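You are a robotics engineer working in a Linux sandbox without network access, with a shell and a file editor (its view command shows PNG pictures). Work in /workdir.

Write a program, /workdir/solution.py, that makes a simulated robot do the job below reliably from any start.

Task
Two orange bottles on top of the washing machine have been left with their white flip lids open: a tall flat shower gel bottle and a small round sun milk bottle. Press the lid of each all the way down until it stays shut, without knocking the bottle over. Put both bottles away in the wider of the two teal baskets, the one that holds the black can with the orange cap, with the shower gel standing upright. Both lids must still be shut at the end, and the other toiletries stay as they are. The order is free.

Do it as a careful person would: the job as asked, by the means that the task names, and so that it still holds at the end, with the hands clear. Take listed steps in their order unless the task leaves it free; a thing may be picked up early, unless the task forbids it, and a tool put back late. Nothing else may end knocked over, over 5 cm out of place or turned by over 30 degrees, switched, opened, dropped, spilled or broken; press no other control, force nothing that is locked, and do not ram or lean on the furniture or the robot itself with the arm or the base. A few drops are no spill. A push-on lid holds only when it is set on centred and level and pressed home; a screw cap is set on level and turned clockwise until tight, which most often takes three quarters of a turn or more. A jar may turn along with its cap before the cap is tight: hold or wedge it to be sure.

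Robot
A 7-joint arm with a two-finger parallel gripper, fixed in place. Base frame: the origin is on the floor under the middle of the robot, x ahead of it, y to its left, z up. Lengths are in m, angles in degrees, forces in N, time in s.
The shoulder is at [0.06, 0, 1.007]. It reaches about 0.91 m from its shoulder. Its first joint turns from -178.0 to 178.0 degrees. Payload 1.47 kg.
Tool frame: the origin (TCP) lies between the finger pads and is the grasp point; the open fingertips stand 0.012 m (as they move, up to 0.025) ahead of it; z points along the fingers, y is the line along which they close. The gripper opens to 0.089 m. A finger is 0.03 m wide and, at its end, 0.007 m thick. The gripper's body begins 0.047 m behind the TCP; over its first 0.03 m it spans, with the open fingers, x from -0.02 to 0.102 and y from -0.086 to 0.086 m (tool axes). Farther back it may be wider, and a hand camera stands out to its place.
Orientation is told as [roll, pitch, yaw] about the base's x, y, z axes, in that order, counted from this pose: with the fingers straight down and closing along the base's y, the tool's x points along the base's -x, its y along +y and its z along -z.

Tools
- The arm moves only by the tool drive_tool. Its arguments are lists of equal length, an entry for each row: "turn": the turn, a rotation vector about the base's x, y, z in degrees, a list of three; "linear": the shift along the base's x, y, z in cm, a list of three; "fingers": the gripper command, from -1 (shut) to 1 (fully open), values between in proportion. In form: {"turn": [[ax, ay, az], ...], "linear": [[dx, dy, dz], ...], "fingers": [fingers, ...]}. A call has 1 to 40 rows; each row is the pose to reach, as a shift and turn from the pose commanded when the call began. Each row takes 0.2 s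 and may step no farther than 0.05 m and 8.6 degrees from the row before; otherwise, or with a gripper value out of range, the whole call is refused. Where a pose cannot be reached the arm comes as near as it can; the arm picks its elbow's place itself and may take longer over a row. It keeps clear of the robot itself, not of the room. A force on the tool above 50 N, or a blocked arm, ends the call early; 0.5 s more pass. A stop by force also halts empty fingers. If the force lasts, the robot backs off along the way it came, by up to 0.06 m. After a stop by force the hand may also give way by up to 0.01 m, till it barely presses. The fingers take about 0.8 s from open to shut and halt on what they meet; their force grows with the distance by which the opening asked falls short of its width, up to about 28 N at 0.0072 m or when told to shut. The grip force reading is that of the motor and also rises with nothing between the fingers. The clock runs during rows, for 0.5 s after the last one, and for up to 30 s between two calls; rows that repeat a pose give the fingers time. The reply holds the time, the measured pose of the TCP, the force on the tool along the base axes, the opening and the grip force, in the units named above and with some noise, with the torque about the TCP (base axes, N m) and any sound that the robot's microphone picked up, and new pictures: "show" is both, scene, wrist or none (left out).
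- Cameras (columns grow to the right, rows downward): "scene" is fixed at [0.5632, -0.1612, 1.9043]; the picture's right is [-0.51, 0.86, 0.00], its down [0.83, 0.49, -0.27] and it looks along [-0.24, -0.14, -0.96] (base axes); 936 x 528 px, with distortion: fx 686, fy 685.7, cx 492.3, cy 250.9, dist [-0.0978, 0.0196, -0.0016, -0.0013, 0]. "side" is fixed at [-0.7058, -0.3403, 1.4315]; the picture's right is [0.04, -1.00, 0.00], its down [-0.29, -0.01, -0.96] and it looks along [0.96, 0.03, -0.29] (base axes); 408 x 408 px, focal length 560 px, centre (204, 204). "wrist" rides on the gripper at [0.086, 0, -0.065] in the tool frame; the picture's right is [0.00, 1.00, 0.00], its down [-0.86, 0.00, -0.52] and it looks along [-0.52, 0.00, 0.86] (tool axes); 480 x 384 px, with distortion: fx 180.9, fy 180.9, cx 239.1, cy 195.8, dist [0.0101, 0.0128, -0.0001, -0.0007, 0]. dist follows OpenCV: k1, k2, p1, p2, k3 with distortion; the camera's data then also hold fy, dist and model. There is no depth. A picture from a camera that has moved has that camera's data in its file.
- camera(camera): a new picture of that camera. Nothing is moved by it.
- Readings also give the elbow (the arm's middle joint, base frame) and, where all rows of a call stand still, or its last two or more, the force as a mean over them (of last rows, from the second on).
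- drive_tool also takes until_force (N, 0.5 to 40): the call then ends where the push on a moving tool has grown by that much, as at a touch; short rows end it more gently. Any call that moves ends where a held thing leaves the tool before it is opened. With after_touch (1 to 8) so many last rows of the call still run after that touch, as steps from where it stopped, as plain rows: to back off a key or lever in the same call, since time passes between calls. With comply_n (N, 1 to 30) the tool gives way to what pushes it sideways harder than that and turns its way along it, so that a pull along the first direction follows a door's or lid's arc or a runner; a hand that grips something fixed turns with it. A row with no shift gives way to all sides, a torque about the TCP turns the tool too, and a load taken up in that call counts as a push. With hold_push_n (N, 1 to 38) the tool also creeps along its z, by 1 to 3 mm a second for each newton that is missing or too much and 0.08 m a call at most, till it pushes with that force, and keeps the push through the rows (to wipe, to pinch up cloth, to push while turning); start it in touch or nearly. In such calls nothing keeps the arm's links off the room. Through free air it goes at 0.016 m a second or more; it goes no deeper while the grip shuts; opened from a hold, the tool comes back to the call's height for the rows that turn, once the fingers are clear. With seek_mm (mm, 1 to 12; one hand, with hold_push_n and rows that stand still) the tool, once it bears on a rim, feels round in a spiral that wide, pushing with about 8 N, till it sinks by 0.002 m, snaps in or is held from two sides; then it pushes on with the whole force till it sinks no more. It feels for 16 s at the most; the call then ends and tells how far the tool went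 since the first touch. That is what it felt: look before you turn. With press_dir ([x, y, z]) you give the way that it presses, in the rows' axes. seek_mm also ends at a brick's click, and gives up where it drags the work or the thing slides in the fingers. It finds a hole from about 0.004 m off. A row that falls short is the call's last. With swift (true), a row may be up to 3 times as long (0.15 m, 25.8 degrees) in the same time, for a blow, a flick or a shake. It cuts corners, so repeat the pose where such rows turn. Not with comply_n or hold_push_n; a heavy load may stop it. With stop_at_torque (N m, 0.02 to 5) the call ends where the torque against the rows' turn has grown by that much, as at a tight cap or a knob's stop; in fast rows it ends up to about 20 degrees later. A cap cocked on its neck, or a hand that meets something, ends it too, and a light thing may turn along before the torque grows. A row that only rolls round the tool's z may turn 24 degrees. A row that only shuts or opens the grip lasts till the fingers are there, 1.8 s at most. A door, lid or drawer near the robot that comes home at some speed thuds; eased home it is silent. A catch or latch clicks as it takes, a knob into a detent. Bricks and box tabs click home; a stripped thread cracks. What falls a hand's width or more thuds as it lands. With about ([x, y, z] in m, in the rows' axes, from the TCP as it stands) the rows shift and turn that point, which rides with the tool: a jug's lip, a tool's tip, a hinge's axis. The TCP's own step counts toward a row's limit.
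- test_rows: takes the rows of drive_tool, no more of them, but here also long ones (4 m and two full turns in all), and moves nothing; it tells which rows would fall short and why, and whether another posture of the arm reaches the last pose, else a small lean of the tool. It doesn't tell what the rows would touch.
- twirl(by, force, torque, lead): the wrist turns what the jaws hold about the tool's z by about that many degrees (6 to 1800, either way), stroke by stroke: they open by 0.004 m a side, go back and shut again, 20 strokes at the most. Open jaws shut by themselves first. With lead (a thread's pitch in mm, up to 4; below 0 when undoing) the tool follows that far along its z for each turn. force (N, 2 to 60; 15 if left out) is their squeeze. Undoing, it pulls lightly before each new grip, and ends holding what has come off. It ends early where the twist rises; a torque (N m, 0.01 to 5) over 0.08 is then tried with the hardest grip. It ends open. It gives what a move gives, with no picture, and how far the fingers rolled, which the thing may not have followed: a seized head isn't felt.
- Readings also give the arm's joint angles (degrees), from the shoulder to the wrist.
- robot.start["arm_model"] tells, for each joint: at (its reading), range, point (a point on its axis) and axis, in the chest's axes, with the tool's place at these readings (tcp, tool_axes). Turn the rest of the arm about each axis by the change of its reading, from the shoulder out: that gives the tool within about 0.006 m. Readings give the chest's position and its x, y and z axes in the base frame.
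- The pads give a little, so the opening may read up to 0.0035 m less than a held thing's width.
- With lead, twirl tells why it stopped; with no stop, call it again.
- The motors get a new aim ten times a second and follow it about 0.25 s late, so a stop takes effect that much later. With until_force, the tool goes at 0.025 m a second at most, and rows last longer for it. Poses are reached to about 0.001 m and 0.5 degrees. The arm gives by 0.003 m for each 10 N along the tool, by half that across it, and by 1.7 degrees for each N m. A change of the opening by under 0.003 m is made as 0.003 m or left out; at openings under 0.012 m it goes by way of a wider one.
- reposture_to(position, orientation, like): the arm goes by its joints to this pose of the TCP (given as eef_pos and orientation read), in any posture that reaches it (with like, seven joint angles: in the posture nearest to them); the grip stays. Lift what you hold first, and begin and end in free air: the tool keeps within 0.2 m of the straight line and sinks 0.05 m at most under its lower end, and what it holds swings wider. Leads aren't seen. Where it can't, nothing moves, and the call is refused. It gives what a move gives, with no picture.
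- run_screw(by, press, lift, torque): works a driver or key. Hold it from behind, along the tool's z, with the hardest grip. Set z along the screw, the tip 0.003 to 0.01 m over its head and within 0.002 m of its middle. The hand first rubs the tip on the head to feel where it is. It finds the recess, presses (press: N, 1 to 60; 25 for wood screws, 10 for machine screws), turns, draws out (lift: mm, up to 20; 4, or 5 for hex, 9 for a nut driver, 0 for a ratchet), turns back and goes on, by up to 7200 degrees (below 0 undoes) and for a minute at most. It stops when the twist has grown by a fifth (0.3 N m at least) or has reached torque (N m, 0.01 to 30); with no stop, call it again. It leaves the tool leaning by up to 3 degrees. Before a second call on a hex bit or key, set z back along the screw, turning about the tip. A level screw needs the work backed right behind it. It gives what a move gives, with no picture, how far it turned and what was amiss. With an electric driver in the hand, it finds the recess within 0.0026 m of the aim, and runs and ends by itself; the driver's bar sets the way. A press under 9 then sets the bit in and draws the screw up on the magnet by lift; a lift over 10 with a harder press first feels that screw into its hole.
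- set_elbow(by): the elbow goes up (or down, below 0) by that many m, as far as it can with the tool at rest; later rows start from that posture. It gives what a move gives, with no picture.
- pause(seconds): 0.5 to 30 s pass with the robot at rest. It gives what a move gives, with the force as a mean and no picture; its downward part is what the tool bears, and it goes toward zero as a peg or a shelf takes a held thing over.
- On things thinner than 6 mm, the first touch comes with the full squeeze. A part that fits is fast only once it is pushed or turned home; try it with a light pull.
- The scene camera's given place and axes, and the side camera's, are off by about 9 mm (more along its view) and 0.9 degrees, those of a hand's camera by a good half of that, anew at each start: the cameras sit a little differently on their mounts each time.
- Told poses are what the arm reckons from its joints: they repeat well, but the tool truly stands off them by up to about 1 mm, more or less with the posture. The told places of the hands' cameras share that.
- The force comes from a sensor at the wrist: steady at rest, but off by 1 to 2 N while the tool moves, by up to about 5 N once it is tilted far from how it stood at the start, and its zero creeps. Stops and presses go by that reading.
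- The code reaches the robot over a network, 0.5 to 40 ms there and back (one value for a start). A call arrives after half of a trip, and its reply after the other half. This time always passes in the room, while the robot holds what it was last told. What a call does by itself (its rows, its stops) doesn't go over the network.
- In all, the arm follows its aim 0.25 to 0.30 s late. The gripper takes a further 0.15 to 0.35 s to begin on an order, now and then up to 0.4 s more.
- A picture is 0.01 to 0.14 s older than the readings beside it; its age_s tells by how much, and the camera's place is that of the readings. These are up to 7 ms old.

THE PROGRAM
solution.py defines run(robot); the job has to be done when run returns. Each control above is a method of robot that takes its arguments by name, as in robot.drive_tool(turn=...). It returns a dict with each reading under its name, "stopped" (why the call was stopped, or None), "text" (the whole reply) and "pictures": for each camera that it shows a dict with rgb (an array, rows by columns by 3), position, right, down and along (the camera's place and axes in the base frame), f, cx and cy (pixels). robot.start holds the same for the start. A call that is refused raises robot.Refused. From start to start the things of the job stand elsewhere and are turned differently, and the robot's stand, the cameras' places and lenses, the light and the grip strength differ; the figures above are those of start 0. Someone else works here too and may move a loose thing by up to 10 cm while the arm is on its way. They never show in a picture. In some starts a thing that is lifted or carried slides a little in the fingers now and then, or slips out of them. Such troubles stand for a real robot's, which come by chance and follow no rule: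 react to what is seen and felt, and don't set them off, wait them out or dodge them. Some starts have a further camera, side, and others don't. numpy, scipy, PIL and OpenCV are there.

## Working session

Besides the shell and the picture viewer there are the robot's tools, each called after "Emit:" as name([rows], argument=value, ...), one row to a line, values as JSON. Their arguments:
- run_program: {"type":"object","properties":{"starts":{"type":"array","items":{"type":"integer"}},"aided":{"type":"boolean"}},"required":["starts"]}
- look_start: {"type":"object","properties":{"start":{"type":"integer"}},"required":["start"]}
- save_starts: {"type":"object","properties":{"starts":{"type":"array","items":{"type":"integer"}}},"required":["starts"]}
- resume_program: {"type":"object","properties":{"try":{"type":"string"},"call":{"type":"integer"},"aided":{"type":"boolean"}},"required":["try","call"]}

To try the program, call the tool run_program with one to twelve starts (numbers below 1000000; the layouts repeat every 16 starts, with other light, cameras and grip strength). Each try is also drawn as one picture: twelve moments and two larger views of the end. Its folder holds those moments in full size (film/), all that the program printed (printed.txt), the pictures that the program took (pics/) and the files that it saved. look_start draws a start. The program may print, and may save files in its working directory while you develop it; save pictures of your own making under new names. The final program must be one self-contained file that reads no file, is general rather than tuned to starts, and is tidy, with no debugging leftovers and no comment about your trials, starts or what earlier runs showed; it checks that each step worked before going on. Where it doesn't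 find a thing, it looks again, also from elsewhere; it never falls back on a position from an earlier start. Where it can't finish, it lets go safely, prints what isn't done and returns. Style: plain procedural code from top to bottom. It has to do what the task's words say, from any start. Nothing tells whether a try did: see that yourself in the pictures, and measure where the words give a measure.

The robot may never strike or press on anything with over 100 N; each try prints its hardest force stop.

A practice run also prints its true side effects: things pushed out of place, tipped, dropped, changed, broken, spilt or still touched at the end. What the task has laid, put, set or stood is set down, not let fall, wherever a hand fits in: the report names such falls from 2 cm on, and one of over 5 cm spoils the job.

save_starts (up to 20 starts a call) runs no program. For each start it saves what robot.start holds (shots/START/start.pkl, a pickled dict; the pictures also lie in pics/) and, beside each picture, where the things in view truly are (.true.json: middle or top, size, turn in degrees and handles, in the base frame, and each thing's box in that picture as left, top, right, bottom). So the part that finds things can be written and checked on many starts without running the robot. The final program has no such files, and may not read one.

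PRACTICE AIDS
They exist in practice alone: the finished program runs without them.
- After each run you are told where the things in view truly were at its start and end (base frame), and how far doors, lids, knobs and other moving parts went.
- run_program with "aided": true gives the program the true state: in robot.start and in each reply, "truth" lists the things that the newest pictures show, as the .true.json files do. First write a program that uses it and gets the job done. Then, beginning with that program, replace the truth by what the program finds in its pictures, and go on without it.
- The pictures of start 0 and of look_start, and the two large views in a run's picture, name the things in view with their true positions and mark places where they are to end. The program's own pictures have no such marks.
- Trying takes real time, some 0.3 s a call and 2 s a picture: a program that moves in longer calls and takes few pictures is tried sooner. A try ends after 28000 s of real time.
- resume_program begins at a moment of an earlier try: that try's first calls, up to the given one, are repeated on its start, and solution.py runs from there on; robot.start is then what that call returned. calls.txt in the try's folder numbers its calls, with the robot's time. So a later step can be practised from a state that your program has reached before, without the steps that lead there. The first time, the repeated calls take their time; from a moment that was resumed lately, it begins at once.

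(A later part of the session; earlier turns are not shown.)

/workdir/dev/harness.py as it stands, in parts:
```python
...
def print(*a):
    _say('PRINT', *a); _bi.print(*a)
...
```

Emit:
run_program(starts=[1010,1011,1012,1013,1014,1015,1016,1017,1018,1019,1020,1021])

```text
start 1010: the program ran to its end; ended at 363 s after 244 calls; force stops 0; side effects: none; picture: runs/024_start1010/film.png
truly, at the start (base frame, m): peach shower gel flip lid middle [0.34, -0.407, 1.024], turned to 100.0 degrees (shut 0.0, open 150.0); travel sun milk flip lid middle [0.333, -0.515, 0.944], turned to 100.0 degrees (shut 0.0, open 150.0); shower gel bottle middle [0.36, -0.405, 0.931], turned 97.0 degrees; big teal basket top [0.586, -0.125, 0.856], turned -176.0 degrees; travel bottle middle [0.32, -0.5, 0.891], turned -139.0 degrees; rose body lotion pump middle [0.423, -0.27, 1.037], slid to -0.0 (shut 0.0, open 0.012); lotion bottle middle [0.429, -0.272, 0.929], turned -110.0 degrees
truly, at the end (base frame, m): peach shower gel flip lid middle [0.616, -0.095, 1.025], turned to -0.0 degrees (shut 0.0, open 150.0); travel sun milk flip lid middle [0.517, -0.062, 0.945], turned to -0.0 degrees (shut 0.0, open 150.0); shower gel bottle middle [0.615, -0.095, 0.937], turned 62.0 degrees; big teal basket top [0.586, -0.125, 0.856], turned -176.0 degrees; travel bottle middle [0.517, -0.062, 0.897], turned -165.0 degrees; cedar shower gel flip lid middle [0.614, -0.201, 1.025], turned to -0.0 degrees (shut 0.0, open 150.0); toner bottle cap middle [0.674, -0.077, 0.975], turned 121.0 degrees; deodorant can cap middle [0.682, -0.198, 0.992], turned 160.0 degrees; mascara cap middle [0.496, -0.104, 0.949], turned -177.0 degrees; mascara cap middle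 [0.515, -0.171, 0.949], turned -175.0 degrees; toothpaste tube middle [0.626, -0.152, 0.931], turned -170.0 degrees; shower gel bottle middle [0.614, -0.202, 0.937], turned -179.0 degrees; toner bottle middle [0.674, -0.077, 0.919], turned 121.0 degrees; clay mask tube middle [0.538, -0.092, 0.918], turned 180.0 degrees; storage basket middle [0.586, -0.125, 0.912], turned -176.0 degrees; hair wax jar lid middle [0.56, -0.146, 0.899], turned 117.0 degrees
truly, parts that move: peach shower gel flip lid turns from 0 (shut) to 150 (open) degrees: 100 at the start, -0 to 100.2 on the way, -0 at the end; travel sun milk flip lid turns from 0 (shut) to 150 (open) degrees: 100 at the start, -0 to 100.1 on the way, -0 at the end; rose body lotion pump slides from 0 (shut) to 12 (open) mm: -0 at the start, -0 to -0 on the way, -0 at the end; cedar shower gel flip lid turns from 0 (shut) to 150 (open) degrees: -0 at the start, -0 to -0 on the way, -0 at the end; cedar shower gel flip lid turns from 0 (shut) to 150 (open) degrees: -0 at the start, -0 to -0 on the way, -0 at the end; cedar shower gel flip lid turns from 0 (shut) to 150 (open) degrees: -0 at the start, -0 to -0 on the way, -0 at the end; washer power button slides from 0 (shut) to 3 (open) mm: -0 at the start, -0 to -0 on the way, -0 at the end; extra rinse button slides from 0 (shut) to 3 (open) mm: -0 at the start, -0 to -0 on the way, -0 at the end
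Trouble with the sun milk: it no longer stands where it was seen.
The shower gel stands in the wide basket with its lid shut.
The sun milk stands in the wide basket with its lid shut.

start 1011: the program ran to its end; ended at 311 s after 217 calls; force stops 0; side effects: none; picture: runs/024_start1011/film.png
truly, at the start (base frame, m): peach shower gel flip lid middle [0.336, -0.439, 1.024], turned to 100.0 degrees (shut 0.0, open 150.0); travel sun milk flip lid middle [0.317, -0.503, 0.944], turned to 100.0 degrees (shut 0.0, open 150.0); shower gel bottle middle [0.356, -0.44, 0.931], turned 87.0 degrees; big teal basket top [0.52, -0.166, 0.856], turned -176.0 degrees; travel bottle middle [0.323, -0.522, 0.891], turned 17.0 degrees; cedar shower gel flip lid middle [0.548, -0.242, 1.025], turned to -0.0 degrees (shut 0.0, open 150.0); mascara cap middle [0.43, -0.145, 0.949], turned -177.0 degrees; toner bottle cap middle [0.608, -0.118, 0.975], turned 121.0 degrees; mascara cap middle [0.449, -0.212, 0.949], turned -175.0 degrees; rose body lotion pump middle [0.357, -0.311, 1.037], slid to -0.0 (shut 0.0, open 0.012); clay mask tube middle [0.472, -0.133, 0.918], turned 180.0 degrees; deodorant can cap middle [0.616, -0.239, 0.992], turned 160.0 degrees; mascara tube middle [0.43, -0.145, 0.896], turned -177.0 degrees; hair wax jar lid middle [0.494, -0.187, 0.899], turned 117.0 degrees; storage basket middle [0.52, -0.166, 0.912], turned -176.0 degrees; toothpaste tube middle [0.561, -0.193, 0.931], turned -170.0 degrees
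truly, at the end (base frame, m): peach shower gel flip lid middle [0.548, -0.12, 1.025], turned to -0.0 degrees (shut 0.0, open 150.0); travel sun milk flip lid middle [0.459, -0.095, 0.945], turned to -0.0 degrees (shut 0.0, open 150.0); shower gel bottle middle [0.548, -0.12, 0.937], turned 47.0 degrees; big teal basket top [0.52, -0.166, 0.856], turned -176.0 degrees; travel bottle middle [0.459, -0.095, 0.897], turned 25.0 degrees; cedar shower gel flip lid middle [0.548, -0.242, 1.025], turned to -0.0 degrees (shut 0.0, open 150.0); toner bottle cap middle [0.608, -0.118, 0.975], turned 121.0 degrees; deodorant can cap middle [0.616, -0.239, 0.992], turned 160.0 degrees; mascara cap middle [0.43, -0.145, 0.949], turned -177.0 degrees; mascara cap middle [0.449, -0.212, 0.949], turned -175.0 degrees; toothpaste tube middle [0.561, -0.193, 0.931], turned -170.0 degrees; toner bottle middle [0.608, -0.118, 0.919], turned 121.0 degrees; shower gel bottle middle [0.548, -0.243, 0.937], turned -179.0 degrees; clay mask tube middle [0.472, -0.133, 0.918], turned 180.0 degrees; storage basket middle [0.52, -0.166, 0.912], turned -176.0 degrees; hair wax jar lid middle [0.494, -0.187, 0.899], turned 117.0 degrees
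truly, parts that move: peach shower gel flip lid turns from 0 (shut) to 150 (open) degrees: 100 at the start, -0 to 100.3 on the way, -0 at the end; travel sun milk flip lid turns from 0 (shut) to 150 (open) degrees: 100 at the start, -0 to 100 on the way, -0 at the end; cedar shower gel flip lid turns from 0 (shut) to 150 (open) degrees: -0 at the start, -0 to -0 on the way, -0 at the end; rose body lotion pump slides from 0 (shut) to 12 (open) mm: -0 at the start, -0 to -0 on the way, -0 at the end; cedar shower gel flip lid turns from 0 (shut) to 150 (open) degrees: -0 at the start, -0 to -0 on the way, -0 at the end; cedar shower gel flip lid turns from 0 (shut) to 150 (open) degrees: -0 at the start, -0 to -0 on the way, -0 at the end; volume conditioner flip lid turns from 0 (shut) to 150 (open) degrees: -0 at the start, -0 to -0 on the way, -0 at the end; programme dial turns from 0 (shut) to 315 (open) degrees: 0 at the start, 0 to 0 on the way, 0 at the end
The shower gel stands in the wide basket with its lid shut.
The sun milk stands in the wide basket with its lid shut.

start 1012: the program ran to its end; ended at 316 s after 200 calls; force stops 0; side effects: none; picture: runs/024_start1012/film.png
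truly, at the start (base frame, m): peach shower gel flip lid middle [0.395, -0.364, 1.024], turned to 100.0 degrees (shut 0.0, open 150.0); travel sun milk flip lid middle [0.356, -0.52, 0.944], turned to 100.0 degrees (shut 0.0, open 150.0); shower gel bottle middle [0.376, -0.361, 0.931], turned -97.0 degrees; big teal basket top [0.616, -0.175, 0.856], turned -176.0 degrees; travel bottle middle [0.373, -0.51, 0.891], turned 121.0 degrees; rose body lotion pump middle [0.453, -0.32, 1.037], slid to -0.0 (shut 0.0, open 0.012); mascara cap middle [0.526, -0.154, 0.949], turned -177.0 degrees; lotion bottle middle [0.459, -0.322, 0.929], turned -110.0 degrees; mascara cap middle [0.545, -0.221, 0.949], turned -175.0 degrees
truly, at the end (base frame, m): peach shower gel flip lid middle [0.642, -0.135, 1.025], turned to -0.0 degrees (shut 0.0, open 150.0); travel sun milk flip lid middle [0.554, -0.1, 0.945], turned to -0.0 degrees (shut 0.0, open 150.0); shower gel bottle middle [0.642, -0.135, 0.937], turned -132.0 degrees; big teal basket top [0.616, -0.175, 0.856], turned -176.0 degrees; travel bottle middle [0.553, -0.1, 0.897], turned 148.0 degrees; cedar shower gel flip lid middle [0.644, -0.251, 1.025], turned to -0.0 degrees (shut 0.0, open 150.0); toner bottle cap middle [0.704, -0.127, 0.975], turned 121.0 degrees; deodorant can cap middle [0.712, -0.248, 0.992], turned 160.0 degrees; mascara cap middle [0.526, -0.154, 0.949], turned -177.0 degrees; mascara cap middle [0.545, -0.221, 0.949], turned -175.0 degrees; toothpaste tube middle [0.656, -0.202, 0.931], turned -170.0 degrees; shower gel bottle middle [0.644, -0.252, 0.937], turned -179.0 degrees; toner bottle middle [0.704, -0.127, 0.919], turned 121.0 degrees; clay mask tube middle [0.568, -0.142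, 0.918], turned 180.0 degrees; storage basket middle [0.616, -0.175, 0.912], turned -176.0 degrees; hair wax jar lid middle [0.59, -0.196, 0.899], turned 117.0 degrees
truly, parts that move: peach shower gel flip lid turns from 0 (shut) to 150 (open) degrees: 100 at the start, -0 to 100.2 on the way, -0 at the end; travel sun milk flip lid turns from 0 (shut) to 150 (open) degrees: 100 at the start, -0 to 100 on the way, -0 at the end; rose body lotion pump slides from 0 (shut) to 12 (open) mm: -0 at the start, -0 to -0 on the way, -0 at the end; cedar shower gel flip lid turns from 0 (shut) to 150 (open) degrees: -0 at the start, -0 to -0 on the way, -0 at the end; programme dial turns from 0 (shut) to 315 (open) degrees: 0 at the start, 0 to 0 on the way, 0 at the end; volume conditioner flip lid turns from 0 (shut) to 150 (open) degrees: -0 at the start, -0 to -0 on the way, -0 at the end; cedar shower gel flip lid turns from 0 (shut) to 150 (open) degrees: -0 at the start, -0 to -0 on the way, -0 at the end; cedar shower gel flip lid turns from 0 (shut) to 150 (open) degrees: -0 at the start, -0 to -0 on the way, -0 at the end
The shower gel stands in the wide basket with its lid shut.
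The sun milk stands in the wide basket with its lid shut.

start 1013: the program ran to its end; ended at 394 s after 249 calls; force stops 0; side effects: none; picture: runs/024_start1013/film.png
truly, at the start (base frame, m): peach shower gel flip lid middle [0.318, -0.498, 1.024], turned to 100.0 degrees (shut 0.0, open 150.0); travel sun milk flip lid middle [0.399, -0.589, 0.944], turned to 100.0 degrees (shut 0.0, open 150.0); shower gel bottle middle [0.32, -0.478, 0.931], turned 174.0 degrees; big teal basket top [0.558, -0.225, 0.856], turned -176.0 degrees; travel bottle middle [0.411, -0.605, 0.891], turned 37.0 degrees; rose body lotion pump middle [0.395, -0.37, 1.037], slid to -0.0 (shut 0.0, open 0.012); mascara cap middle [0.468, -0.204, 0.949], turned -177.0 degrees; mascara cap middle [0.487, -0.271, 0.949], turned -175.0 degrees; cedar shower gel flip lid middle [0.586, -0.301, 1.025], turned to -0.0 degrees (shut 0.0, open 150.0); mascara tube middle [0.468, -0.204, 0.896], turned -177.0 degrees; clay mask tube middle [0.51, -0.192, 0.918], turned 180.0 degrees; lotion bottle middle [0.401, -0.372, 0.929], turned -110.0 degrees; mascara tube middle [0.487, -0.271, 0.896], turned -175.0 degrees; hair wax jar lid middle [0.532, -0.246, 0.899], turned 117.0 degrees; toner bottle cap middle [0.646, -0.177, 0.975], turned 121.0 degrees; face scrub tube middle [0.513, -0.312, 0.918], turned -176.0 degrees
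truly, at the end (base frame, m): peach shower gel flip lid middle [0.58, -0.189, 1.025], turned to -0.0 degrees (shut 0.0, open 150.0); travel sun milk flip lid middle [0.492, -0.148, 0.945], turned to -0.0 degrees (shut 0.0, open 150.0); shower gel bottle middle [0.58, -0.19, 0.937], turned 161.0 degrees; big teal basket top [0.558, -0.225, 0.856], turned -176.0 degrees; travel bottle middle [0.492, -0.149, 0.897], turned -176.0 degrees; cedar shower gel flip lid middle [0.586, -0.301, 1.025], turned to -0.0 degrees (shut 0.0, open 150.0); toner bottle cap middle [0.646, -0.177, 0.975], turned 121.0 degrees; deodorant can cap middle [0.654, -0.298, 0.992], turned 160.0 degrees; mascara cap middle [0.468, -0.204, 0.949], turned -177.0 degrees; mascara cap middle [0.487, -0.271, 0.949], turned -175.0 degrees; toothpaste tube middle [0.598, -0.252, 0.931], turned -170.0 degrees; shower gel bottle middle [0.586, -0.302, 0.937], turned -179.0 degrees; toner bottle middle [0.646, -0.177, 0.919], turned 121.0 degrees; clay mask tube middle [0.51, -0.192, 0.918], turned 180.0 degrees; storage basket middle [0.558, -0.225, 0.912], turned -176.0 degrees; hair wax jar lid middle [0.532, -0.246, 0.899], turned 117.0 degrees
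truly, parts that move: peach shower gel flip lid turns from 0 (shut) to 150 (open) degrees: 100 at the start, -0 to 100.7 on the way, -0 at the end; travel sun milk flip lid turns from 0 (shut) to 150 (open) degrees: 100 at the start, -0 to 100 on the way, -0 at the end; rose body lotion pump slides from 0 (shut) to 12 (open) mm: -0 at the start, -0 to -0 on the way, -0 at the end; cedar shower gel flip lid turns from 0 (shut) to 150 (open) degrees: -0 at the start, -0 to -0 on the way, -0 at the end; programme dial turns from 0 (shut) to 315 (open) degrees: 0 at the start, 0 to 0 on the way, 0 at the end; cedar shower gel flip lid turns from 0 (shut) to 150 (open) degrees: -0 at the start, -0 to -0 on the way, -0 at the end; cedar shower gel flip lid turns from 0 (shut) to 150 (open) degrees: -0 at the start, -0 to -0 on the way, -0 at the end; washer power button slides from 0 (shut) to 3 (open) mm: -0 at the start, -0 to -0 on the way, -0 at the end
The shower gel stands in the wide basket with its lid shut.
The sun milk stands in the wide basket with its lid shut.

start 1014: the program ran to its end; ended at 301 s after 201 calls; force stops 0; side effects: none; picture: runs/024_start1014/film.png
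truly, at the start (base frame, m): peach shower gel flip lid middle [0.339, -0.398, 1.024], turned to 100.0 degrees (shut 0.0, open 150.0); travel sun milk flip lid middle [0.334, -0.468, 0.944], turned to 100.0 degrees (shut 0.0, open 150.0); shower gel bottle middle [0.359, -0.4, 0.931], turned 82.0 degrees; big teal basket top [0.52, -0.165, 0.856], turned -176.0 degrees; travel bottle middle [0.333, -0.488, 0.891], turned -4.0 degrees; rose body lotion pump middle [0.357, -0.31, 1.037], slid to -0.0 (shut 0.0, open 0.012); lotion bottle middle [0.363, -0.312, 0.929], turned -110.0 degrees
truly, at the end (base frame, m): peach shower gel flip lid middle [0.541, -0.131, 1.025], turned to -0.0 degrees (shut 0.0, open 150.0); travel sun milk flip lid middle [0.46, -0.094, 0.945], turned to -0.0 degrees (shut 0.0, open 150.0); shower gel bottle middle [0.54, -0.13, 0.937], turned 46.0 degrees; big teal basket top [0.52, -0.165, 0.856], turned -176.0 degrees; travel bottle middle [0.46, -0.094, 0.897], turned 0.0 degrees; cedar shower gel flip lid middle [0.548, -0.241, 1.025], turned to -0.0 degrees (shut 0.0, open 150.0); toner bottle cap middle [0.608, -0.117, 0.975], turned 121.0 degrees; deodorant can cap middle [0.616, -0.238, 0.992], turned 160.0 degrees; mascara cap middle [0.43, -0.144, 0.949], turned -177.0 degrees; mascara cap middle [0.449, -0.211, 0.949], turned -175.0 degrees; toothpaste tube middle [0.56, -0.192, 0.931], turned -170.0 degrees; shower gel bottle middle [0.548, -0.242, 0.937], turned -179.0 degrees; clay mask tube middle [0.472, -0.132, 0.918], turned 180.0 degrees; toner bottle middle [0.608, -0.117, 0.919], turned 121.0 degrees; storage basket middle [0.52, -0.165, 0.912], turned -176.0 degrees; hair wax jar lid middle [0.494, -0.186, 0.899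], turned 117.0 degrees
truly, parts that move: peach shower gel flip lid turns from 0 (shut) to 150 (open) degrees: 100 at the start, -0 to 100.3 on the way, -0 at the end; travel sun milk flip lid turns from 0 (shut) to 150 (open) degrees: 100 at the start, -0 to 100 on the way, -0 at the end; rose body lotion pump slides from 0 (shut) to 12 (open) mm: -0 at the start, -0 to -0 on the way, -0 at the end; cedar shower gel flip lid turns from 0 (shut) to 150 (open) degrees: -0 at the start, -0 to -0 on the way, -0 at the end; cedar shower gel flip lid turns from 0 (shut) to 150 (open) degrees: -0 at the start, -0 to -0 on the way, -0 at the end; cedar shower gel flip lid turns from 0 (shut) to 150 (open) degrees: -0 at the start, -0 to -0 on the way, -0 at the end; volume conditioner flip lid turns from 0 (shut) to 150 (open) degrees: -0 at the start, -0 to -0 on the way, -0 at the end; washer start button slides from 0 (shut) to 3 (open) mm: -0 at the start, -0 to -0 on the way, -0 at the end
The shower gel stands in the wide basket with its lid shut.
The sun milk stands in the wide basket with its lid shut.

start 1015: the program ran to its end; ended at 309 s after 211 calls; force stops 0; side effects: none; picture: runs/024_start1015/film.png
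truly, at the start (base frame, m): peach shower gel flip lid middle [0.315, -0.463, 1.024], turned to 100.0 degrees (shut 0.0, open 150.0); travel sun milk flip lid middle [0.327, -0.53, 0.944], turned to 100.0 degrees (shut 0.0, open 150.0); shower gel bottle middle [0.331, -0.451, 0.931], turned 127.0 degrees; big teal basket top [0.554, -0.175, 0.856], turned -176.0 degrees; travel bottle middle [0.335, -0.548, 0.891], turned 22.0 degrees; mascara cap middle [0.464, -0.154, 0.949], turned -177.0 degrees; rose body lotion pump middle [0.391, -0.32, 1.037], slid to -0.0 (shut 0.0, open 0.012); mascara cap middle [0.483, -0.221, 0.949], turned -175.0 degrees; clay mask tube middle [0.506, -0.142, 0.918], turned 180.0 degrees; cedar shower gel flip lid middle [0.582, -0.251, 1.025], turned to -0.0 degrees (shut 0.0, open 150.0); mascara tube middle [0.483, -0.221, 0.896], turned -175.0 degrees; hair wax jar lid middle [0.528, -0.196, 0.899], turned 117.0 degrees; lotion bottle middle [0.397, -0.322, 0.929], turned -110.0 degrees; toner bottle cap middle [0.642, -0.127, 0.975], turned 121.0 degrees; storage basket middle [0.554, -0.175, 0.912], turned -176.0 degrees; face scrub tube middle [0.509, -0.262, 0.918], turned -176.0 degrees
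truly, at the end (base frame, m): peach shower gel flip lid middle [0.575, -0.138, 1.025], turned to -0.0 degrees (shut 0.0, open 150.0); travel sun milk flip lid middle [0.488, -0.102, 0.945], turned to -0.0 degrees (shut 0.0, open 150.0); shower gel bottle middle [0.574, -0.138, 0.937], turned 165.0 degrees; big teal basket top [0.554, -0.175, 0.856], turned -176.0 degrees; travel bottle middle [0.487, -0.101, 0.897], turned 37.0 degrees; cedar shower gel flip lid middle [0.582, -0.251, 1.025], turned to -0.0 degrees (shut 0.0, open 150.0); toner bottle cap middle [0.642, -0.127, 0.975], turned 121.0 degrees; deodorant can cap middle [0.65, -0.248, 0.992], turned 160.0 degrees; mascara cap middle [0.464, -0.154, 0.949], turned -177.0 degrees; mascara cap middle [0.483, -0.221, 0.949], turned -175.0 degrees; toothpaste tube middle [0.594, -0.202, 0.931], turned -170.0 degrees; shower gel bottle middle [0.582, -0.252, 0.937], turned -179.0 degrees; toner bottle middle [0.642, -0.127, 0.919], turned 121.0 degrees; clay mask tube middle [0.506, -0.142, 0.918], turned 180.0 degrees; storage basket middle [0.554, -0.175, 0.912], turned -176.0 degrees; hair wax jar lid middle [0.528, -0.196, 0.899], turned 117.0 degrees
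truly, parts that move: peach shower gel flip lid turns from 0 (shut) to 150 (open) degrees: 100 at the start, 0 to 100.2 on the way, -0 at the end; travel sun milk flip lid turns from 0 (shut) to 150 (open) degrees: 100 at the start, -0 to 100.1 on the way, -0 at the end; rose body lotion pump slides from 0 (shut) to 12 (open) mm: -0 at the start, -0 to -0 on the way, -0 at the end; cedar shower gel flip lid turns from 0 (shut) to 150 (open) degrees: -0 at the start, -0 to -0 on the way, -0 at the end; cedar shower gel flip lid turns from 0 (shut) to 150 (open) degrees: -0 at the start, -0 to -0 on the way, -0 at the end; cedar shower gel flip lid turns from 0 (shut) to 150 (open) degrees: -0 at the start, -0 to -0 on the way, -0 at the end; volume conditioner flip lid turns from 0 (shut) to 150 (open) degrees: -0 at the start, -0 to -0 on the way, -0 at the end; extra rinse button slides from 0 (shut) to 3 (open) mm: -0 at the start, -0 to -0 on the way, -0 at the end
The shower gel stands in the wide basket with its lid shut.
The sun milk stands in the wide basket with its lid shut.

start 1016: the program ran to its end; ended at 294 s after 197 calls; force stops 0; side effects: none; picture: runs/024_start1016/film.png
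truly, at the start (base frame, m): peach shower gel flip lid middle [0.378, -0.419, 1.024], turned to 100.0 degrees (shut 0.0, open 150.0); travel sun milk flip lid middle [0.32, -0.606, 0.944], turned to 100.0 degrees (shut 0.0, open 150.0); shower gel bottle middle [0.359, -0.424, 0.931], turned -75.0 degrees; big teal basket top [0.556, -0.175, 0.856], turned -176.0 degrees; travel bottle middle [0.317, -0.586, 0.891], turned -171.0 degrees; rose body lotion pump middle [0.393, -0.32, 1.037], slid to -0.0 (shut 0.0, open 0.012); lotion bottle middle [0.399, -0.322, 0.929], turned -110.0 degrees; programme dial middle [0.269, -0.315, 0.78], turned to 0.0 degrees (shut 0.0, open 315.0)
truly, at the end (base frame, m): peach shower gel flip lid middle [0.574, -0.131, 1.025], turned to -0.0 degrees (shut 0.0, open 150.0); travel sun milk flip lid middle [0.488, -0.104, 0.945], turned to -0.0 degrees (shut 0.0, open 150.0); shower gel bottle middle [0.574, -0.132, 0.937], turned -133.0 degrees; big teal basket top [0.556, -0.175, 0.856], turned -176.0 degrees; travel bottle middle [0.488, -0.105, 0.897], turned -160.0 degrees; cedar shower gel flip lid middle [0.584, -0.251, 1.025], turned to -0.0 degrees (shut 0.0, open 150.0); toner bottle cap middle [0.644, -0.127, 0.975], turned 121.0 degrees; deodorant can cap middle [0.652, -0.248, 0.992], turned 160.0 degrees; mascara cap middle [0.466, -0.154, 0.949], turned -177.0 degrees; mascara cap middle [0.485, -0.221, 0.949], turned -175.0 degrees; toothpaste tube middle [0.596, -0.202, 0.931], turned -170.0 degrees; shower gel bottle middle [0.584, -0.252, 0.937], turned -179.0 degrees; toner bottle middle [0.644, -0.127, 0.919], turned 121.0 degrees; clay mask tube middle [0.508, -0.142, 0.918], turned 180.0 degrees; storage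 basket middle [0.556, -0.175, 0.912], turned -176.0 degrees; hair wax jar lid middle [0.53, -0.196, 0.899], turned 117.0 degrees
truly, parts that move: peach shower gel flip lid turns from 0 (shut) to 150 (open) degrees: 100 at the start, 0 to 100 on the way, -0 at the end; travel sun milk flip lid turns from 0 (shut) to 150 (open) degrees: 100 at the start, -0 to 100.2 on the way, -0 at the end; rose body lotion pump slides from 0 (shut) to 12 (open) mm: -0 at the start, -0 to -0 on the way, -0 at the end; programme dial turns from 0 (shut) to 315 (open) degrees: 0 at the start, 0 to 0 on the way, 0 at the end; cedar shower gel flip lid turns from 0 (shut) to 150 (open) degrees: -0 at the start, -0 to -0 on the way, -0 at the end; cedar shower gel flip lid turns from 0 (shut) to 150 (open) degrees: -0 at the start, -0 to -0 on the way, -0 at the end; cedar shower gel flip lid turns from 0 (shut) to 150 (open) degrees: -0 at the start, -0 to -0 on the way, -0 at the end; washer power button slides from 0 (shut) to 3 (open) mm: -0 at the start, -0 to -0 on the way, -0 at the end
The shower gel stands in the wide basket with its lid shut.
The sun milk stands in the wide basket with its lid shut.

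start 1017: the program ran to its end; ended at 305 s after 205 calls; force stops 0; side effects: none; picture: runs/024_start1017/film.png
truly, at the start (base frame, m): peach shower gel flip lid middle [0.361, -0.44, 1.024], turned to 100.0 degrees (shut 0.0, open 150.0); travel sun milk flip lid middle [0.318, -0.526, 0.944], turned to 100.0 degrees (shut 0.0, open 150.0); shower gel bottle middle [0.347, -0.426, 0.931], turned -133.0 degrees; big teal basket top [0.52, -0.136, 0.856], turned -176.0 degrees; travel bottle middle [0.335, -0.536, 0.891], turned 59.0 degrees; rose body lotion pump middle [0.357, -0.281, 1.037], slid to -0.0 (shut 0.0, open 0.012); lotion bottle middle [0.363, -0.283, 0.929], turned -110.0 degrees; toner bottle cap middle [0.527, -0.414, 0.975], turned 162.0 degrees; programme dial middle [0.269, -0.315, 0.78], turned to 0.0 degrees (shut 0.0, open 315.0); mascara cap middle [0.449, -0.182, 0.949], turned -175.0 degrees
truly, at the end (base frame, m): peach shower gel flip lid middle [0.544, -0.095, 1.025], turned to -0.0 degrees (shut 0.0, open 150.0); travel sun milk flip lid middle [0.454, -0.062, 0.945], turned to -0.0 degrees (shut 0.0, open 150.0); shower gel bottle middle [0.544, -0.096, 0.937], turned -141.0 degrees; big teal basket top [0.52, -0.136, 0.856], turned -176.0 degrees; travel bottle middle [0.454, -0.062, 0.897], turned 154.0 degrees; cedar shower gel flip lid middle [0.548, -0.212, 1.025], turned to -0.0 degrees (shut 0.0, open 150.0); toner bottle cap middle [0.608, -0.088, 0.975], turned 121.0 degrees; deodorant can cap middle [0.616, -0.209, 0.992], turned 160.0 degrees; mascara cap middle [0.43, -0.115, 0.949], turned -177.0 degrees; mascara cap middle [0.449, -0.182, 0.949], turned -175.0 degrees; toothpaste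 tube middle [0.56, -0.163, 0.931], turned -170.0 degrees; shower gel bottle middle [0.548, -0.213, 0.937], turned -179.0 degrees; toner bottle middle [0.608, -0.088, 0.919], turned 121.0 degrees; clay mask tube middle [0.472, -0.103, 0.918], turned 180.0 degrees; storage basket middle [0.52, -0.136, 0.912], turned -176.0 degrees; hair wax jar lid middle [0.494, -0.157, 0.899], turned 117.0 degrees
truly, parts that move: peach shower gel flip lid turns from 0 (shut) to 150 (open) degrees: 100 at the start, -0 to 100 on the way, -0 at the end; travel sun milk flip lid turns from 0 (shut) to 150 (open) degrees: 100 at the start, -0 to 100 on the way, -0 at the end; rose body lotion pump slides from 0 (shut) to 12 (open) mm: -0 at the start, -0 to -0 on the way, -0 at the end; programme dial turns from 0 (shut) to 315 (open) degrees: 0 at the start, 0 to 0 on the way, 0 at the end; cedar shower gel flip lid turns from 0 (shut) to 150 (open) degrees: -0 at the start, -0 to -0 on the way, -0 at the end; cedar shower gel flip lid turns from 0 (shut) to 150 (open) degrees: -0 at the start, -0 to -0 on the way, -0 at the end; volume conditioner flip lid turns from 0 (shut) to 150 (open) degrees: -0 at the start, -0 to -0 on the way, -0 at the end; cedar shower gel flip lid turns from 0 (shut) to 150 (open) degrees: -0 at the start, -0 to -0 on the way, -0 at the end
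The shower gel stands in the wide basket with its lid shut.
The sun milk stands in the wide basket with its lid shut.

start 1018: the program ran to its end; ended at 324 s after 204 calls; force stops 0; side effects: none; picture: runs/024_start1018/film.png
truly, at the start (base frame, m): peach shower gel flip lid middle [0.359, -0.479, 1.024], turned to 100.0 degrees (shut 0.0, open 150.0); travel sun milk flip lid middle [0.331, -0.552, 0.944], turned to 100.0 degrees (shut 0.0, open 150.0); shower gel bottle middle [0.34, -0.479, 0.931], turned -90.0 degrees; big teal basket top [0.52, -0.224, 0.856], turned -176.0 degrees; travel bottle middle [0.35, -0.559, 0.891], turned 70.0 degrees; rose body lotion pump middle [0.357, -0.369, 1.037], slid to -0.0 (shut 0.0, open 0.012); lotion bottle middle [0.363, -0.371, 0.929], turned -110.0 degrees; mascara cap middle [0.449, -0.27, 0.949], turned -175.0 degrees; mascara cap middle [0.43, -0.203, 0.949], turned -177.0 degrees; cedar shower gel flip lid middle [0.548, -0.3, 1.025], turned to -0.0 degrees (shut 0.0, open 150.0); mascara tube middle [0.449, -0.27, 0.896], turned -175.0 degrees; face scrub tube middle [0.475, -0.311, 0.918], turned -176.0 degrees; mascara tube middle [0.43, -0.203, 0.896], turned -177.0 degrees; clay mask tube middle [0.472, -0.191, 0.918], turned 180.0 degrees; hair wax jar lid middle [0.494, -0.245, 0.899], turned 117.0 degrees; shower gel bottle middle [0.548, -0.301, 0.937], turned -179.0 degrees
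truly, at the end (base frame, m): peach shower gel flip lid middle [0.545, -0.188, 1.025], turned to -0.0 degrees (shut 0.0, open 150.0); travel sun milk flip lid middle [0.448, -0.155, 0.945], turned to -0.0 degrees (shut 0.0, open 150.0); shower gel bottle middle [0.545, -0.188, 0.937], turned 90.0 degrees; big teal basket top [0.52, -0.224, 0.856], turned -176.0 degrees; travel bottle middle [0.448, -0.156, 0.897], turned 174.0 degrees; cedar shower gel flip lid middle [0.548, -0.3, 1.025], turned to -0.0 degrees (shut 0.0, open 150.0); toner bottle cap middle [0.608, -0.176, 0.975], turned 121.0 degrees; deodorant can cap middle [0.616, -0.297, 0.992], turned 160.0 degrees; mascara cap middle [0.43, -0.203, 0.949], turned -177.0 degrees; mascara cap middle [0.449, -0.27, 0.949], turned -175.0 degrees; toothpaste tube middle [0.56, -0.251, 0.931], turned -170.0 degrees; shower gel bottle middle [0.548, -0.301, 0.937], turned -179.0 degrees; toner bottle middle [0.608, -0.176, 0.919], turned 121.0 degrees; clay mask tube middle [0.472, -0.191, 0.918], turned 180.0 degrees; storage basket middle [0.52, -0.224, 0.912], turned -176.0 degrees; hair wax jar lid middle [0.494, -0.245, 0.899], turned 117.0 degrees
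truly, parts that move: peach shower gel flip lid turns from 0 (shut) to 150 (open) degrees: 100 at the start, -0 to 100 on the way, -0 at the end; travel sun milk flip lid turns from 0 (shut) to 150 (open) degrees: 100 at the start, -0 to 100.1 on the way, -0 at the end; rose body lotion pump slides from 0 (shut) to 12 (open) mm: -0 at the start, -0 to -0 on the way, -0 at the end; cedar shower gel flip lid turns from 0 (shut) to 150 (open) degrees: -0 at the start, -0 to -0 on the way, -0 at the end; cedar shower gel flip lid turns from 0 (shut) to 150 (open) degrees: -0 at the start, -0 to -0 on the way, -0 at the end; cedar shower gel flip lid turns from 0 (shut) to 150 (open) degrees: -0 at the start, -0 to -0 on the way, -0 at the end; volume conditioner flip lid turns from 0 (shut) to 150 (open) degrees: -0 at the start, -0 to -0 on the way, -0 at the end; extra rinse button slides from 0 (shut) to 3 (open) mm: -0 at the start, -0 to -0 on the way, -0 at the end
The shower gel stands in the wide basket with its lid shut.
The sun milk stands in the wide basket with its lid shut.

start 1019: the program ran to its end; ended at 344 s after 228 calls; force stops 0; side effects: none; picture: runs/024_start1019/film.png
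truly, at the start (base frame, m): peach shower gel flip lid middle [0.318, -0.337, 1.024], turned to 100.0 degrees (shut 0.0, open 150.0); travel sun milk flip lid middle [0.419, -0.527, 0.944], turned to 100.0 degrees (shut 0.0, open 150.0); shower gel bottle middle [0.338, -0.338, 0.931], turned 87.0 degrees; big teal basket top [0.576, -0.175, 0.856], turned -176.0 degrees; travel bottle middle [0.4, -0.53, 0.891], turned -81.0 degrees; rose body lotion pump middle [0.413, -0.32, 1.037], slid to -0.0 (shut 0.0, open 0.012); mascara cap middle [0.486, -0.154, 0.949], turned -177.0 degrees; mascara cap middle [0.505, -0.221, 0.949], turned -175.0 degrees; cedar shower gel flip lid middle [0.604, -0.251, 1.025], turned to -0.0 degrees (shut 0.0, open 150.0); mascara tube middle [0.486, -0.154, 0.896], turned -177.0 degrees; clay mask tube middle [0.528, -0.142, 0.918], turned 180.0 degrees; lotion bottle middle [0.419, -0.322, 0.929], turned -110.0 degrees; mascara tube middle [0.505, -0.221, 0.896], turned -175.0 degrees; hair wax jar lid middle [0.55, -0.196, 0.899], turned 117.0 degrees; face scrub tube middle [0.531, -0.262, 0.918], turned -176.0 degrees; toner bottle cap middle [0.664, -0.127, 0.975], turned 121.0 degrees
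truly, at the end (base frame, m): peach shower gel flip lid middle [0.502, -0.114, 1.025], turned to -0.0 degrees (shut 0.0, open 150.0); travel sun milk flip lid middle [0.587, -0.125, 0.945], turned to -0.0 degrees (shut 0.0, open 150.0); shower gel bottle middle [0.501, -0.113, 0.937], turned 26.0 degrees; big teal basket top [0.576, -0.175, 0.856], turned -176.0 degrees; travel bottle middle [0.588, -0.125, 0.897], turned -80.0 degrees; mascara cap middle [0.486, -0.154, 0.949], turned -177.0 degrees; cedar shower gel flip lid middle [0.604, -0.251, 1.025], turned to -0.0 degrees (shut 0.0, open 150.0); mascara cap middle [0.505, -0.221, 0.949], turned -175.0 degrees; toner bottle cap middle [0.664, -0.127, 0.975], turned 121.0 degrees; rose body lotion pump middle [0.413, -0.32, 1.037], slid to -0.0 (shut 0.0, open 0.012); clay mask tube middle [0.528, -0.142, 0.918], turned 180.0 degrees; deodorant can cap middle [0.672, -0.248, 0.992], turned 160.0 degrees; mascara tube middle [0.486, -0.154, 0.896], turned -177.0 degrees; hair wax jar lid middle [0.55, -0.196, 0.899], turned 117.0 degrees; storage basket middle [0.576, -0.175, 0.912], turned -176.0 degrees; toothpaste tube middle [0.616, -0.202, 0.931], turned -170.0 degrees
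truly, parts that move: peach shower gel flip lid turns from 0 (shut) to 150 (open) degrees: 100 at the start, -0 to 100.4 on the way, -0 at the end; travel sun milk flip lid turns from 0 (shut) to 150 (open) degrees: 100 at the start, -0 to 100 on the way, -0 at the end; rose body lotion pump slides from 0 (shut) to 12 (open) mm: -0 at the start, -0 to -0 on the way, -0 at the end; cedar shower gel flip lid turns from 0 (shut) to 150 (open) degrees: -0 at the start, -0 to -0 on the way, -0 at the end; programme dial turns from 0 (shut) to 315 (open) degrees: 0 at the start, 0 to 0 on the way, 0 at the end; washer power button slides from 0 (shut) to 3 (open) mm: -0 at the start, -0 to -0 on the way, -0 at the end; volume conditioner flip lid turns from 0 (shut) to 150 (open) degrees: -0 at the start, -0 to -0 on the way, -0 at the end; extra rinse button slides from 0 (shut) to 3 (open) mm: -0 at the start, -0 to -0 on the way, -0 at the end
Trouble with the shower gel: it slipped out of the fingers.
The shower gel stands in the wide basket with its lid shut.
The sun milk stands in the wide basket with its lid shut.

start 1020: the program ran to its end; ended at 2459 s after 1063 calls; force stops 0; side effects: travel on the floor; picture: runs/024_start1020/film.png
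truly, at the start (base frame, m): peach shower gel flip lid middle [0.41, -0.332, 1.024], turned to 100.0 degrees (shut 0.0, open 150.0); travel sun milk flip lid middle [0.393, -0.402, 0.944], turned to 100.0 degrees (shut 0.0, open 150.0); shower gel bottle middle [0.39, -0.332, 0.931], turned -90.0 degrees; big teal basket top [0.57, -0.077, 0.856], turned -176.0 degrees; travel bottle middle [0.379, -0.416, 0.891], turned -44.0 degrees; rose body lotion pump middle [0.407, -0.222, 1.037], slid to -0.0 (shut 0.0, open 0.012); lotion bottle middle [0.413, -0.224, 0.929], turned -110.0 degrees; cedar shower gel flip lid middle [0.598, -0.153, 1.025], turned to -0.0 degrees (shut 0.0, open 150.0); mascara cap middle [0.499, -0.123, 0.949], turned -175.0 degrees; toner bottle cap middle [0.577, -0.355, 0.975], turned 162.0 degrees; face scrub tube middle [0.525, -0.163, 0.918], turned -176.0 degrees; mascara cap middle [0.48, -0.056, 0.949], turned -177.0 degrees; cedar shower gel flip lid middle [0.67, -0.345, 1.025], turned to -0.0 degrees (shut 0.0, open 150.0); mascara tube middle [0.499, -0.123, 0.896], turned -175.0 degrees; mascara cap middle [0.616, -0.366, 0.949], turned -169.0 degrees; toner bottle middle [0.577, -0.355, 0.919], turned 162.0 degrees
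truly, at the end (base frame, m): peach shower gel flip lid middle [0.593, -0.032, 1.025], turned to -0.0 degrees (shut 0.0, open 150.0); travel sun milk flip lid middle [0.303, -0.467, 0.012], turned to -0.0 degrees (shut 0.0, open 150.0); shower gel bottle middle [0.593, -0.033, 0.937], turned -143.0 degrees; big teal basket top [0.57, -0.077, 0.856], turned -176.0 degrees; travel bottle middle [0.284, -0.424, 0.017], turned 166.0 degrees; rose body lotion pump middle [0.407, -0.219, 1.037], slid to -0.0 (shut 0.0, open 0.012); lotion bottle middle [0.413, -0.222, 0.929], turned -110.0 degrees; programme dial middle [0.319, -0.265, 0.78], turned to 0.0 degrees (shut 0.0, open 315.0); washer power button middle [0.321, -0.4, 0.753], slid to -0.0 (shut 0.0, open 0.003); extra rinse button middle [0.321, -0.455, 0.753], slid to -0.0 (shut 0.0, open 0.003); washer start button middle [0.321, -0.515, 0.753], slid to -0.0 (shut 0.0, open 0.003); toner bottle cap middle [0.577, -0.355, 0.975], turned 162.0 degrees; mascara cap middle [0.499, -0.123, 0.949], turned -175.0 degrees
truly, parts that move: peach shower gel flip lid turns from 0 (shut) to 150 (open) degrees: 100 at the start, -0 to 100.4 on the way, -0 at the end; travel sun milk flip lid turns from 0 (shut) to 150 (open) degrees: 100 at the start, -0 to 100 on the way, -0 at the end; rose body lotion pump slides from 0 (shut) to 12 (open) mm: -0 at the start, -0 to -0 on the way, -0 at the end; cedar shower gel flip lid turns from 0 (shut) to 150 (open) degrees: -0 at the start, -0 to -0 on the way, -0 at the end; cedar shower gel flip lid turns from 0 (shut) to 150 (open) degrees: -0 at the start, -0 to -0 on the way, -0 at the end; cedar shower gel flip lid turns from 0 (shut) to 150 (open) degrees: -0 at the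 start, -0 to -0 on the way, -0 at the end; volume conditioner flip lid turns from 0 (shut) to 150 (open) degrees: -0 at the start, -0 to -0 on the way, -0 at the end; programme dial turns from 0 (shut) to 315 (open) degrees: 0 at the start, 0 to 0 on the way, 0 at the end
Trouble with the sun milk: it slipped out of the fingers.
No way to go on with the sun milk for now: it is nowhere to be seen within reach.
No way to go on with the sun milk for now: it is nowhere to be seen within reach.
No way to go on with the sun milk for now: it is nowhere to be seen within reach.
No way to go on with the sun milk for now: it is nowhere to be seen within reach.
The shower gel stands in the wide basket with its lid shut.
Not done: the sun milk is not shut and put away.

start 1021: the program ran to its end; ended at 306 s after 206 calls; force stops 0; side effects: none; picture: runs/024_start1021/film.png
truly, at the start (base frame, m): peach shower gel flip lid middle [0.376, -0.391, 1.024], turned to 100.0 degrees (shut 0.0, open 150.0); travel sun milk flip lid middle [0.37, -0.495, 0.944], turned to 100.0 degrees (shut 0.0, open 150.0); shower gel bottle middle [0.357, -0.387, 0.931], turned -102.0 degrees; big teal basket top [0.52, -0.12, 0.856], turned -176.0 degrees; travel bottle middle [0.356, -0.509, 0.891], turned -45.0 degrees; rose body lotion pump middle [0.357, -0.265, 1.037], slid to -0.0 (shut 0.0, open 0.012); lotion bottle middle [0.363, -0.267, 0.929], turned -110.0 degrees; cedar shower gel flip lid middle [0.548, -0.196, 1.025], turned to -0.0 degrees (shut 0.0, open 150.0); mascara cap middle [0.449, -0.166, 0.949], turned -175.0 degrees; mascara cap middle [0.43, -0.099, 0.949], turned -177.0 degrees; toner bottle cap middle [0.527, -0.398, 0.975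], turned 162.0 degrees; face scrub tube middle [0.475, -0.207, 0.918], turned -176.0 degrees; mascara tube middle [0.449, -0.166, 0.896], turned -175.0 degrees; deodorant can cap middle [0.616, -0.193, 0.992], turned 160.0 degrees; shower gel bottle middle [0.548, -0.197, 0.937], turned -179.0 degrees; cedar shower gel flip lid middle [0.62, -0.389, 1.025], turned to -0.0 degrees (shut 0.0, open 150.0)
truly, at the end (base frame, m): peach shower gel flip lid middle [0.543, -0.076, 1.025], turned to -0.0 degrees (shut 0.0, open 150.0); travel sun milk flip lid middle [0.45, -0.051, 0.945], turned to -0.0 degrees (shut 0.0, open 150.0); shower gel bottle middle [0.543, -0.076, 0.937], turned -130.0 degrees; travel bottle middle [0.451, -0.05, 0.897], turned -25.0 degrees; cedar shower gel flip lid middle [0.548, -0.196, 1.025], turned to -0.0 degrees (shut 0.0, open 150.0); toner bottle cap middle [0.608, -0.072, 0.975], turned 121.0 degrees; deodorant can cap middle [0.616, -0.193, 0.992], turned 160.0 degrees; mascara cap middle [0.43, -0.099, 0.949], turned -177.0 degrees; mascara cap middle [0.449, -0.166, 0.949], turned -175.0 degrees; toothpaste tube middle [0.56, -0.147, 0.931], turned -170.0 degrees; toner bottle middle [0.608, -0.072, 0.919], turned 121.0 degrees; shower gel bottle middle [0.548, -0.197, 0.937], turned -179.0 degrees; clay mask tube middle [0.472, -0.087, 0.918], turned 180.0 degrees; storage basket middle [0.52, -0.12, 0.912], turned -176.0 degrees; hair wax jar lid middle [0.494, -0.141, 0.899], turned 117.0 degrees; deodorant can middle [0.616, -0.193, 0.927], turned 160.0 degrees
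truly, parts that move: peach shower gel flip lid turns from 0 (shut) to 150 (open) degrees: 100 at the start, -0 to 100.3 on the way, -0 at the end; travel sun milk flip lid turns from 0 (shut) to 150 (open) degrees: 100 at the start, -0 to 100.1 on the way, -0 at the end; rose body lotion pump slides from 0 (shut) to 12 (open) mm: -0 at the start, -0 to -0 on the way, -0 at the end; cedar shower gel flip lid turns from 0 (shut) to 150 (open) degrees: -0 at the start, -0 to -0 on the way, -0 at the end; cedar shower gel flip lid turns from 0 (shut) to 150 (open) degrees: -0 at the start, -0 to -0 on the way, -0 at the end; cedar shower gel flip lid turns from 0 (shut) to 150 (open) degrees: -0 at the start, -0 to -0 on the way, -0 at the end; volume conditioner flip lid turns from 0 (shut) to 150 (open) degrees: -0 at the start, -0 to -0 on the way, -0 at the end; programme dial turns from 0 (shut) to 315 (open) degrees: 0 at the start, 0 to 0 on the way, 0 at the end
The shower gel stands in the wide basket with its lid shut.
The sun milk stands in the wide basket with its lid shut.
```

```bash
cd /workdir; cmp solution.py dev/main_v6.py && echo v6; cd runs/024_start1020; awk '$2>235 && $2<300' calls.txt | tr '\n' ';'; echo; ls pics | sed -n 60,90p | tr '\n' ' '; ls film
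```

```text
v6
158 236.8 s drive_tool;159 236.8 s camera;160 238.6 s drive_tool;161 239.6 s drive_tool;162 241.7 s drive_tool;163 242.7 s drive_tool;164 243.8 s drive_tool;165 244.9 s drive_tool;166 246.1 s drive_tool;167 247.2 s drive_tool;168 248.4 s drive_tool;169 249.5 s drive_tool;170 250.6 s drive_tool;171 251.8 s drive_tool;172 252.9 s drive_tool;173 254.3 s drive_tool;174 255.2 s drive_tool;175 256.4 s drive_tool;176 257.4 s drive_tool;177 258.7 s drive_tool;178 263.5 s drive_tool;179 263.5 s camera;180 264.7 s drive_tool;181 264.7 s camera;182 265.8 s drive_tool;183 265.9 s camera;184 267.6 s drive_tool;185 267.6 s camera;186 268.8 s drive_tool;187 268.8 s camera;188 270.0 s drive_tool;189 270.0 s camera;190 275.9 s drive_tool;191 277.2 s drive_tool;192 277.2 s camera;193 278.8 s drive_tool;194 280.9 s drive_tool;195 283.6 s drive_tool;196 285.4 s drive_tool;197 286.7 s drive_tool;198 287.9 s drive_tool;199 288.8 s drive_tool;200 290.5 s drive_tool;201 290.5 s camera;202 293.8 s drive_tool;203 293.9 s camera;204 297.2 s drive_tool;205 297.2 s camera;
1006_wrist.png 1008_wrist.json 1008_wrist.png 1013_wrist.json 1013_wrist.png 1015_wrist.json 1015_wrist.png 1018_wrist.json 1018_wrist.png 101_wrist.json 101_wrist.png 1020_wrist.json 1020_wrist.png 1022_wrist.json 1022_wrist.png 1024_wrist.json 1024_wrist.png 1026_wrist.json 1026_wrist.png 1028_wrist.json 1028_wrist.png 1030_wrist.json 1030_wrist.png 1035_wrist.json 1035_wrist.png 1037_wrist.json 1037_wrist.png 1039_wrist.json 1039_wrist.png 103_wrist.json 103_wrist.png 00_0s.png
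01_42s.png
02_121s.png
03_191s.png
04_297s.png
05_618s.png
06_787s.png
07_1118s.png
08_1387s.png
09_1731s.png
10_2329s.png
11_2459s.png
```

View /workdir/runs/024_start1020/film.png

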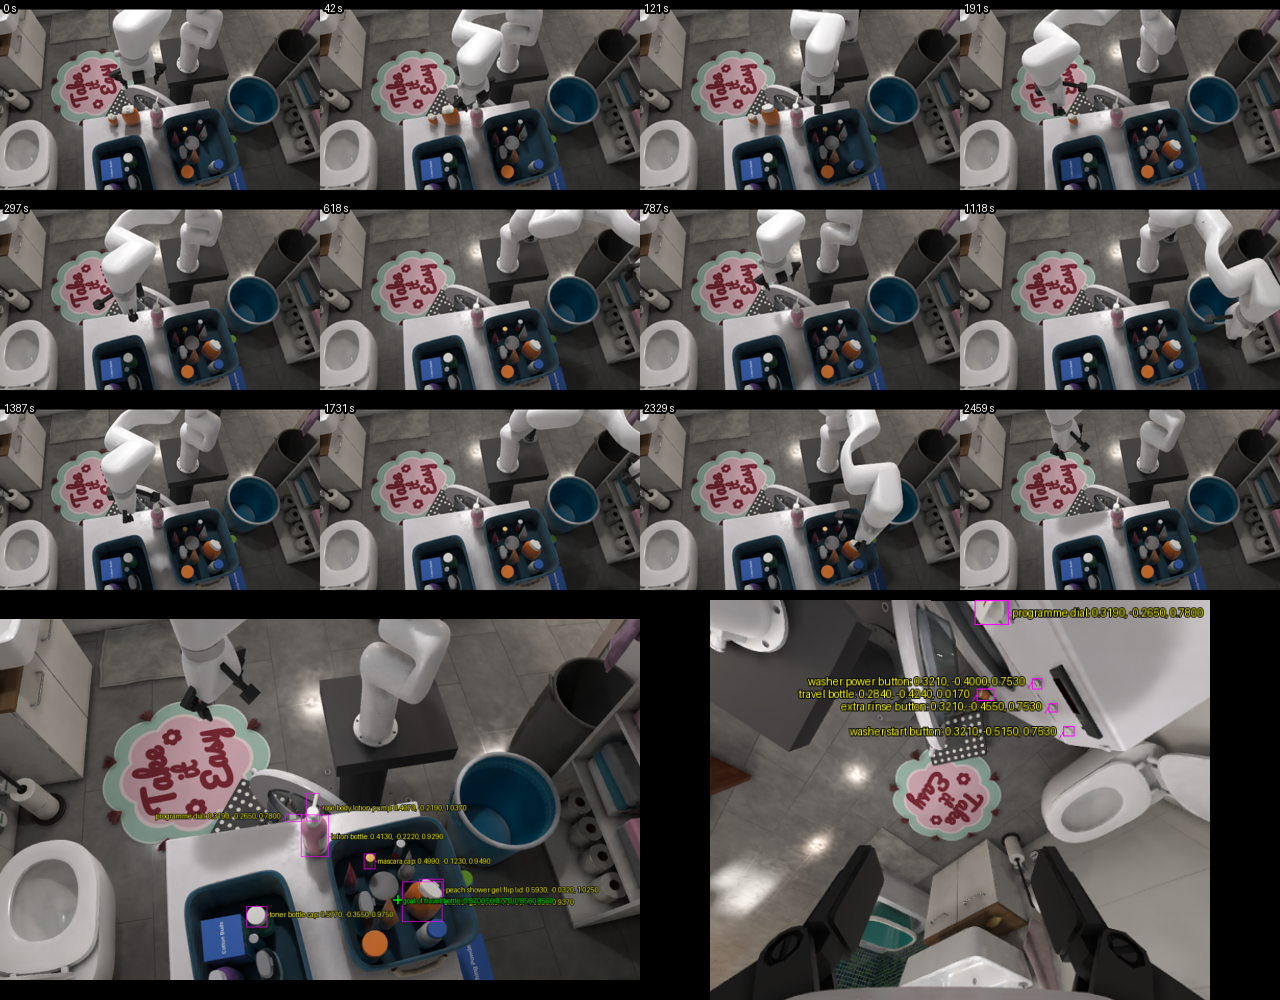

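```bash
cd /workdir/dev; cat > probe.py <<'EOF'

def run(robot):
    arm = dict(robot=robot, now=robot.start, opening=0, mount=None, load=None)
    s = robot.start
    print(s["t"], s["eef_pos"], s["orientation"], s["gripper_width"], s["gripper_force"], s["stopped"], [l for l in s["text"].split("\n") if "heard" in l])
    for i in range(5):
        r = robot.camera(camera="wrist")
        print(r.get("t"), [(t["name"], t.get("centre"), t.get("tilt")) for t in r.get("truth", []) if t["name"] == "travel bottle"])
        r = robot.pause(seconds=0.5)
        print([l for l in r["text"].split("\n") if "heard" in l])
EOF
cat main.py probe.py > ../solution.py
```

```text
(no output)
```

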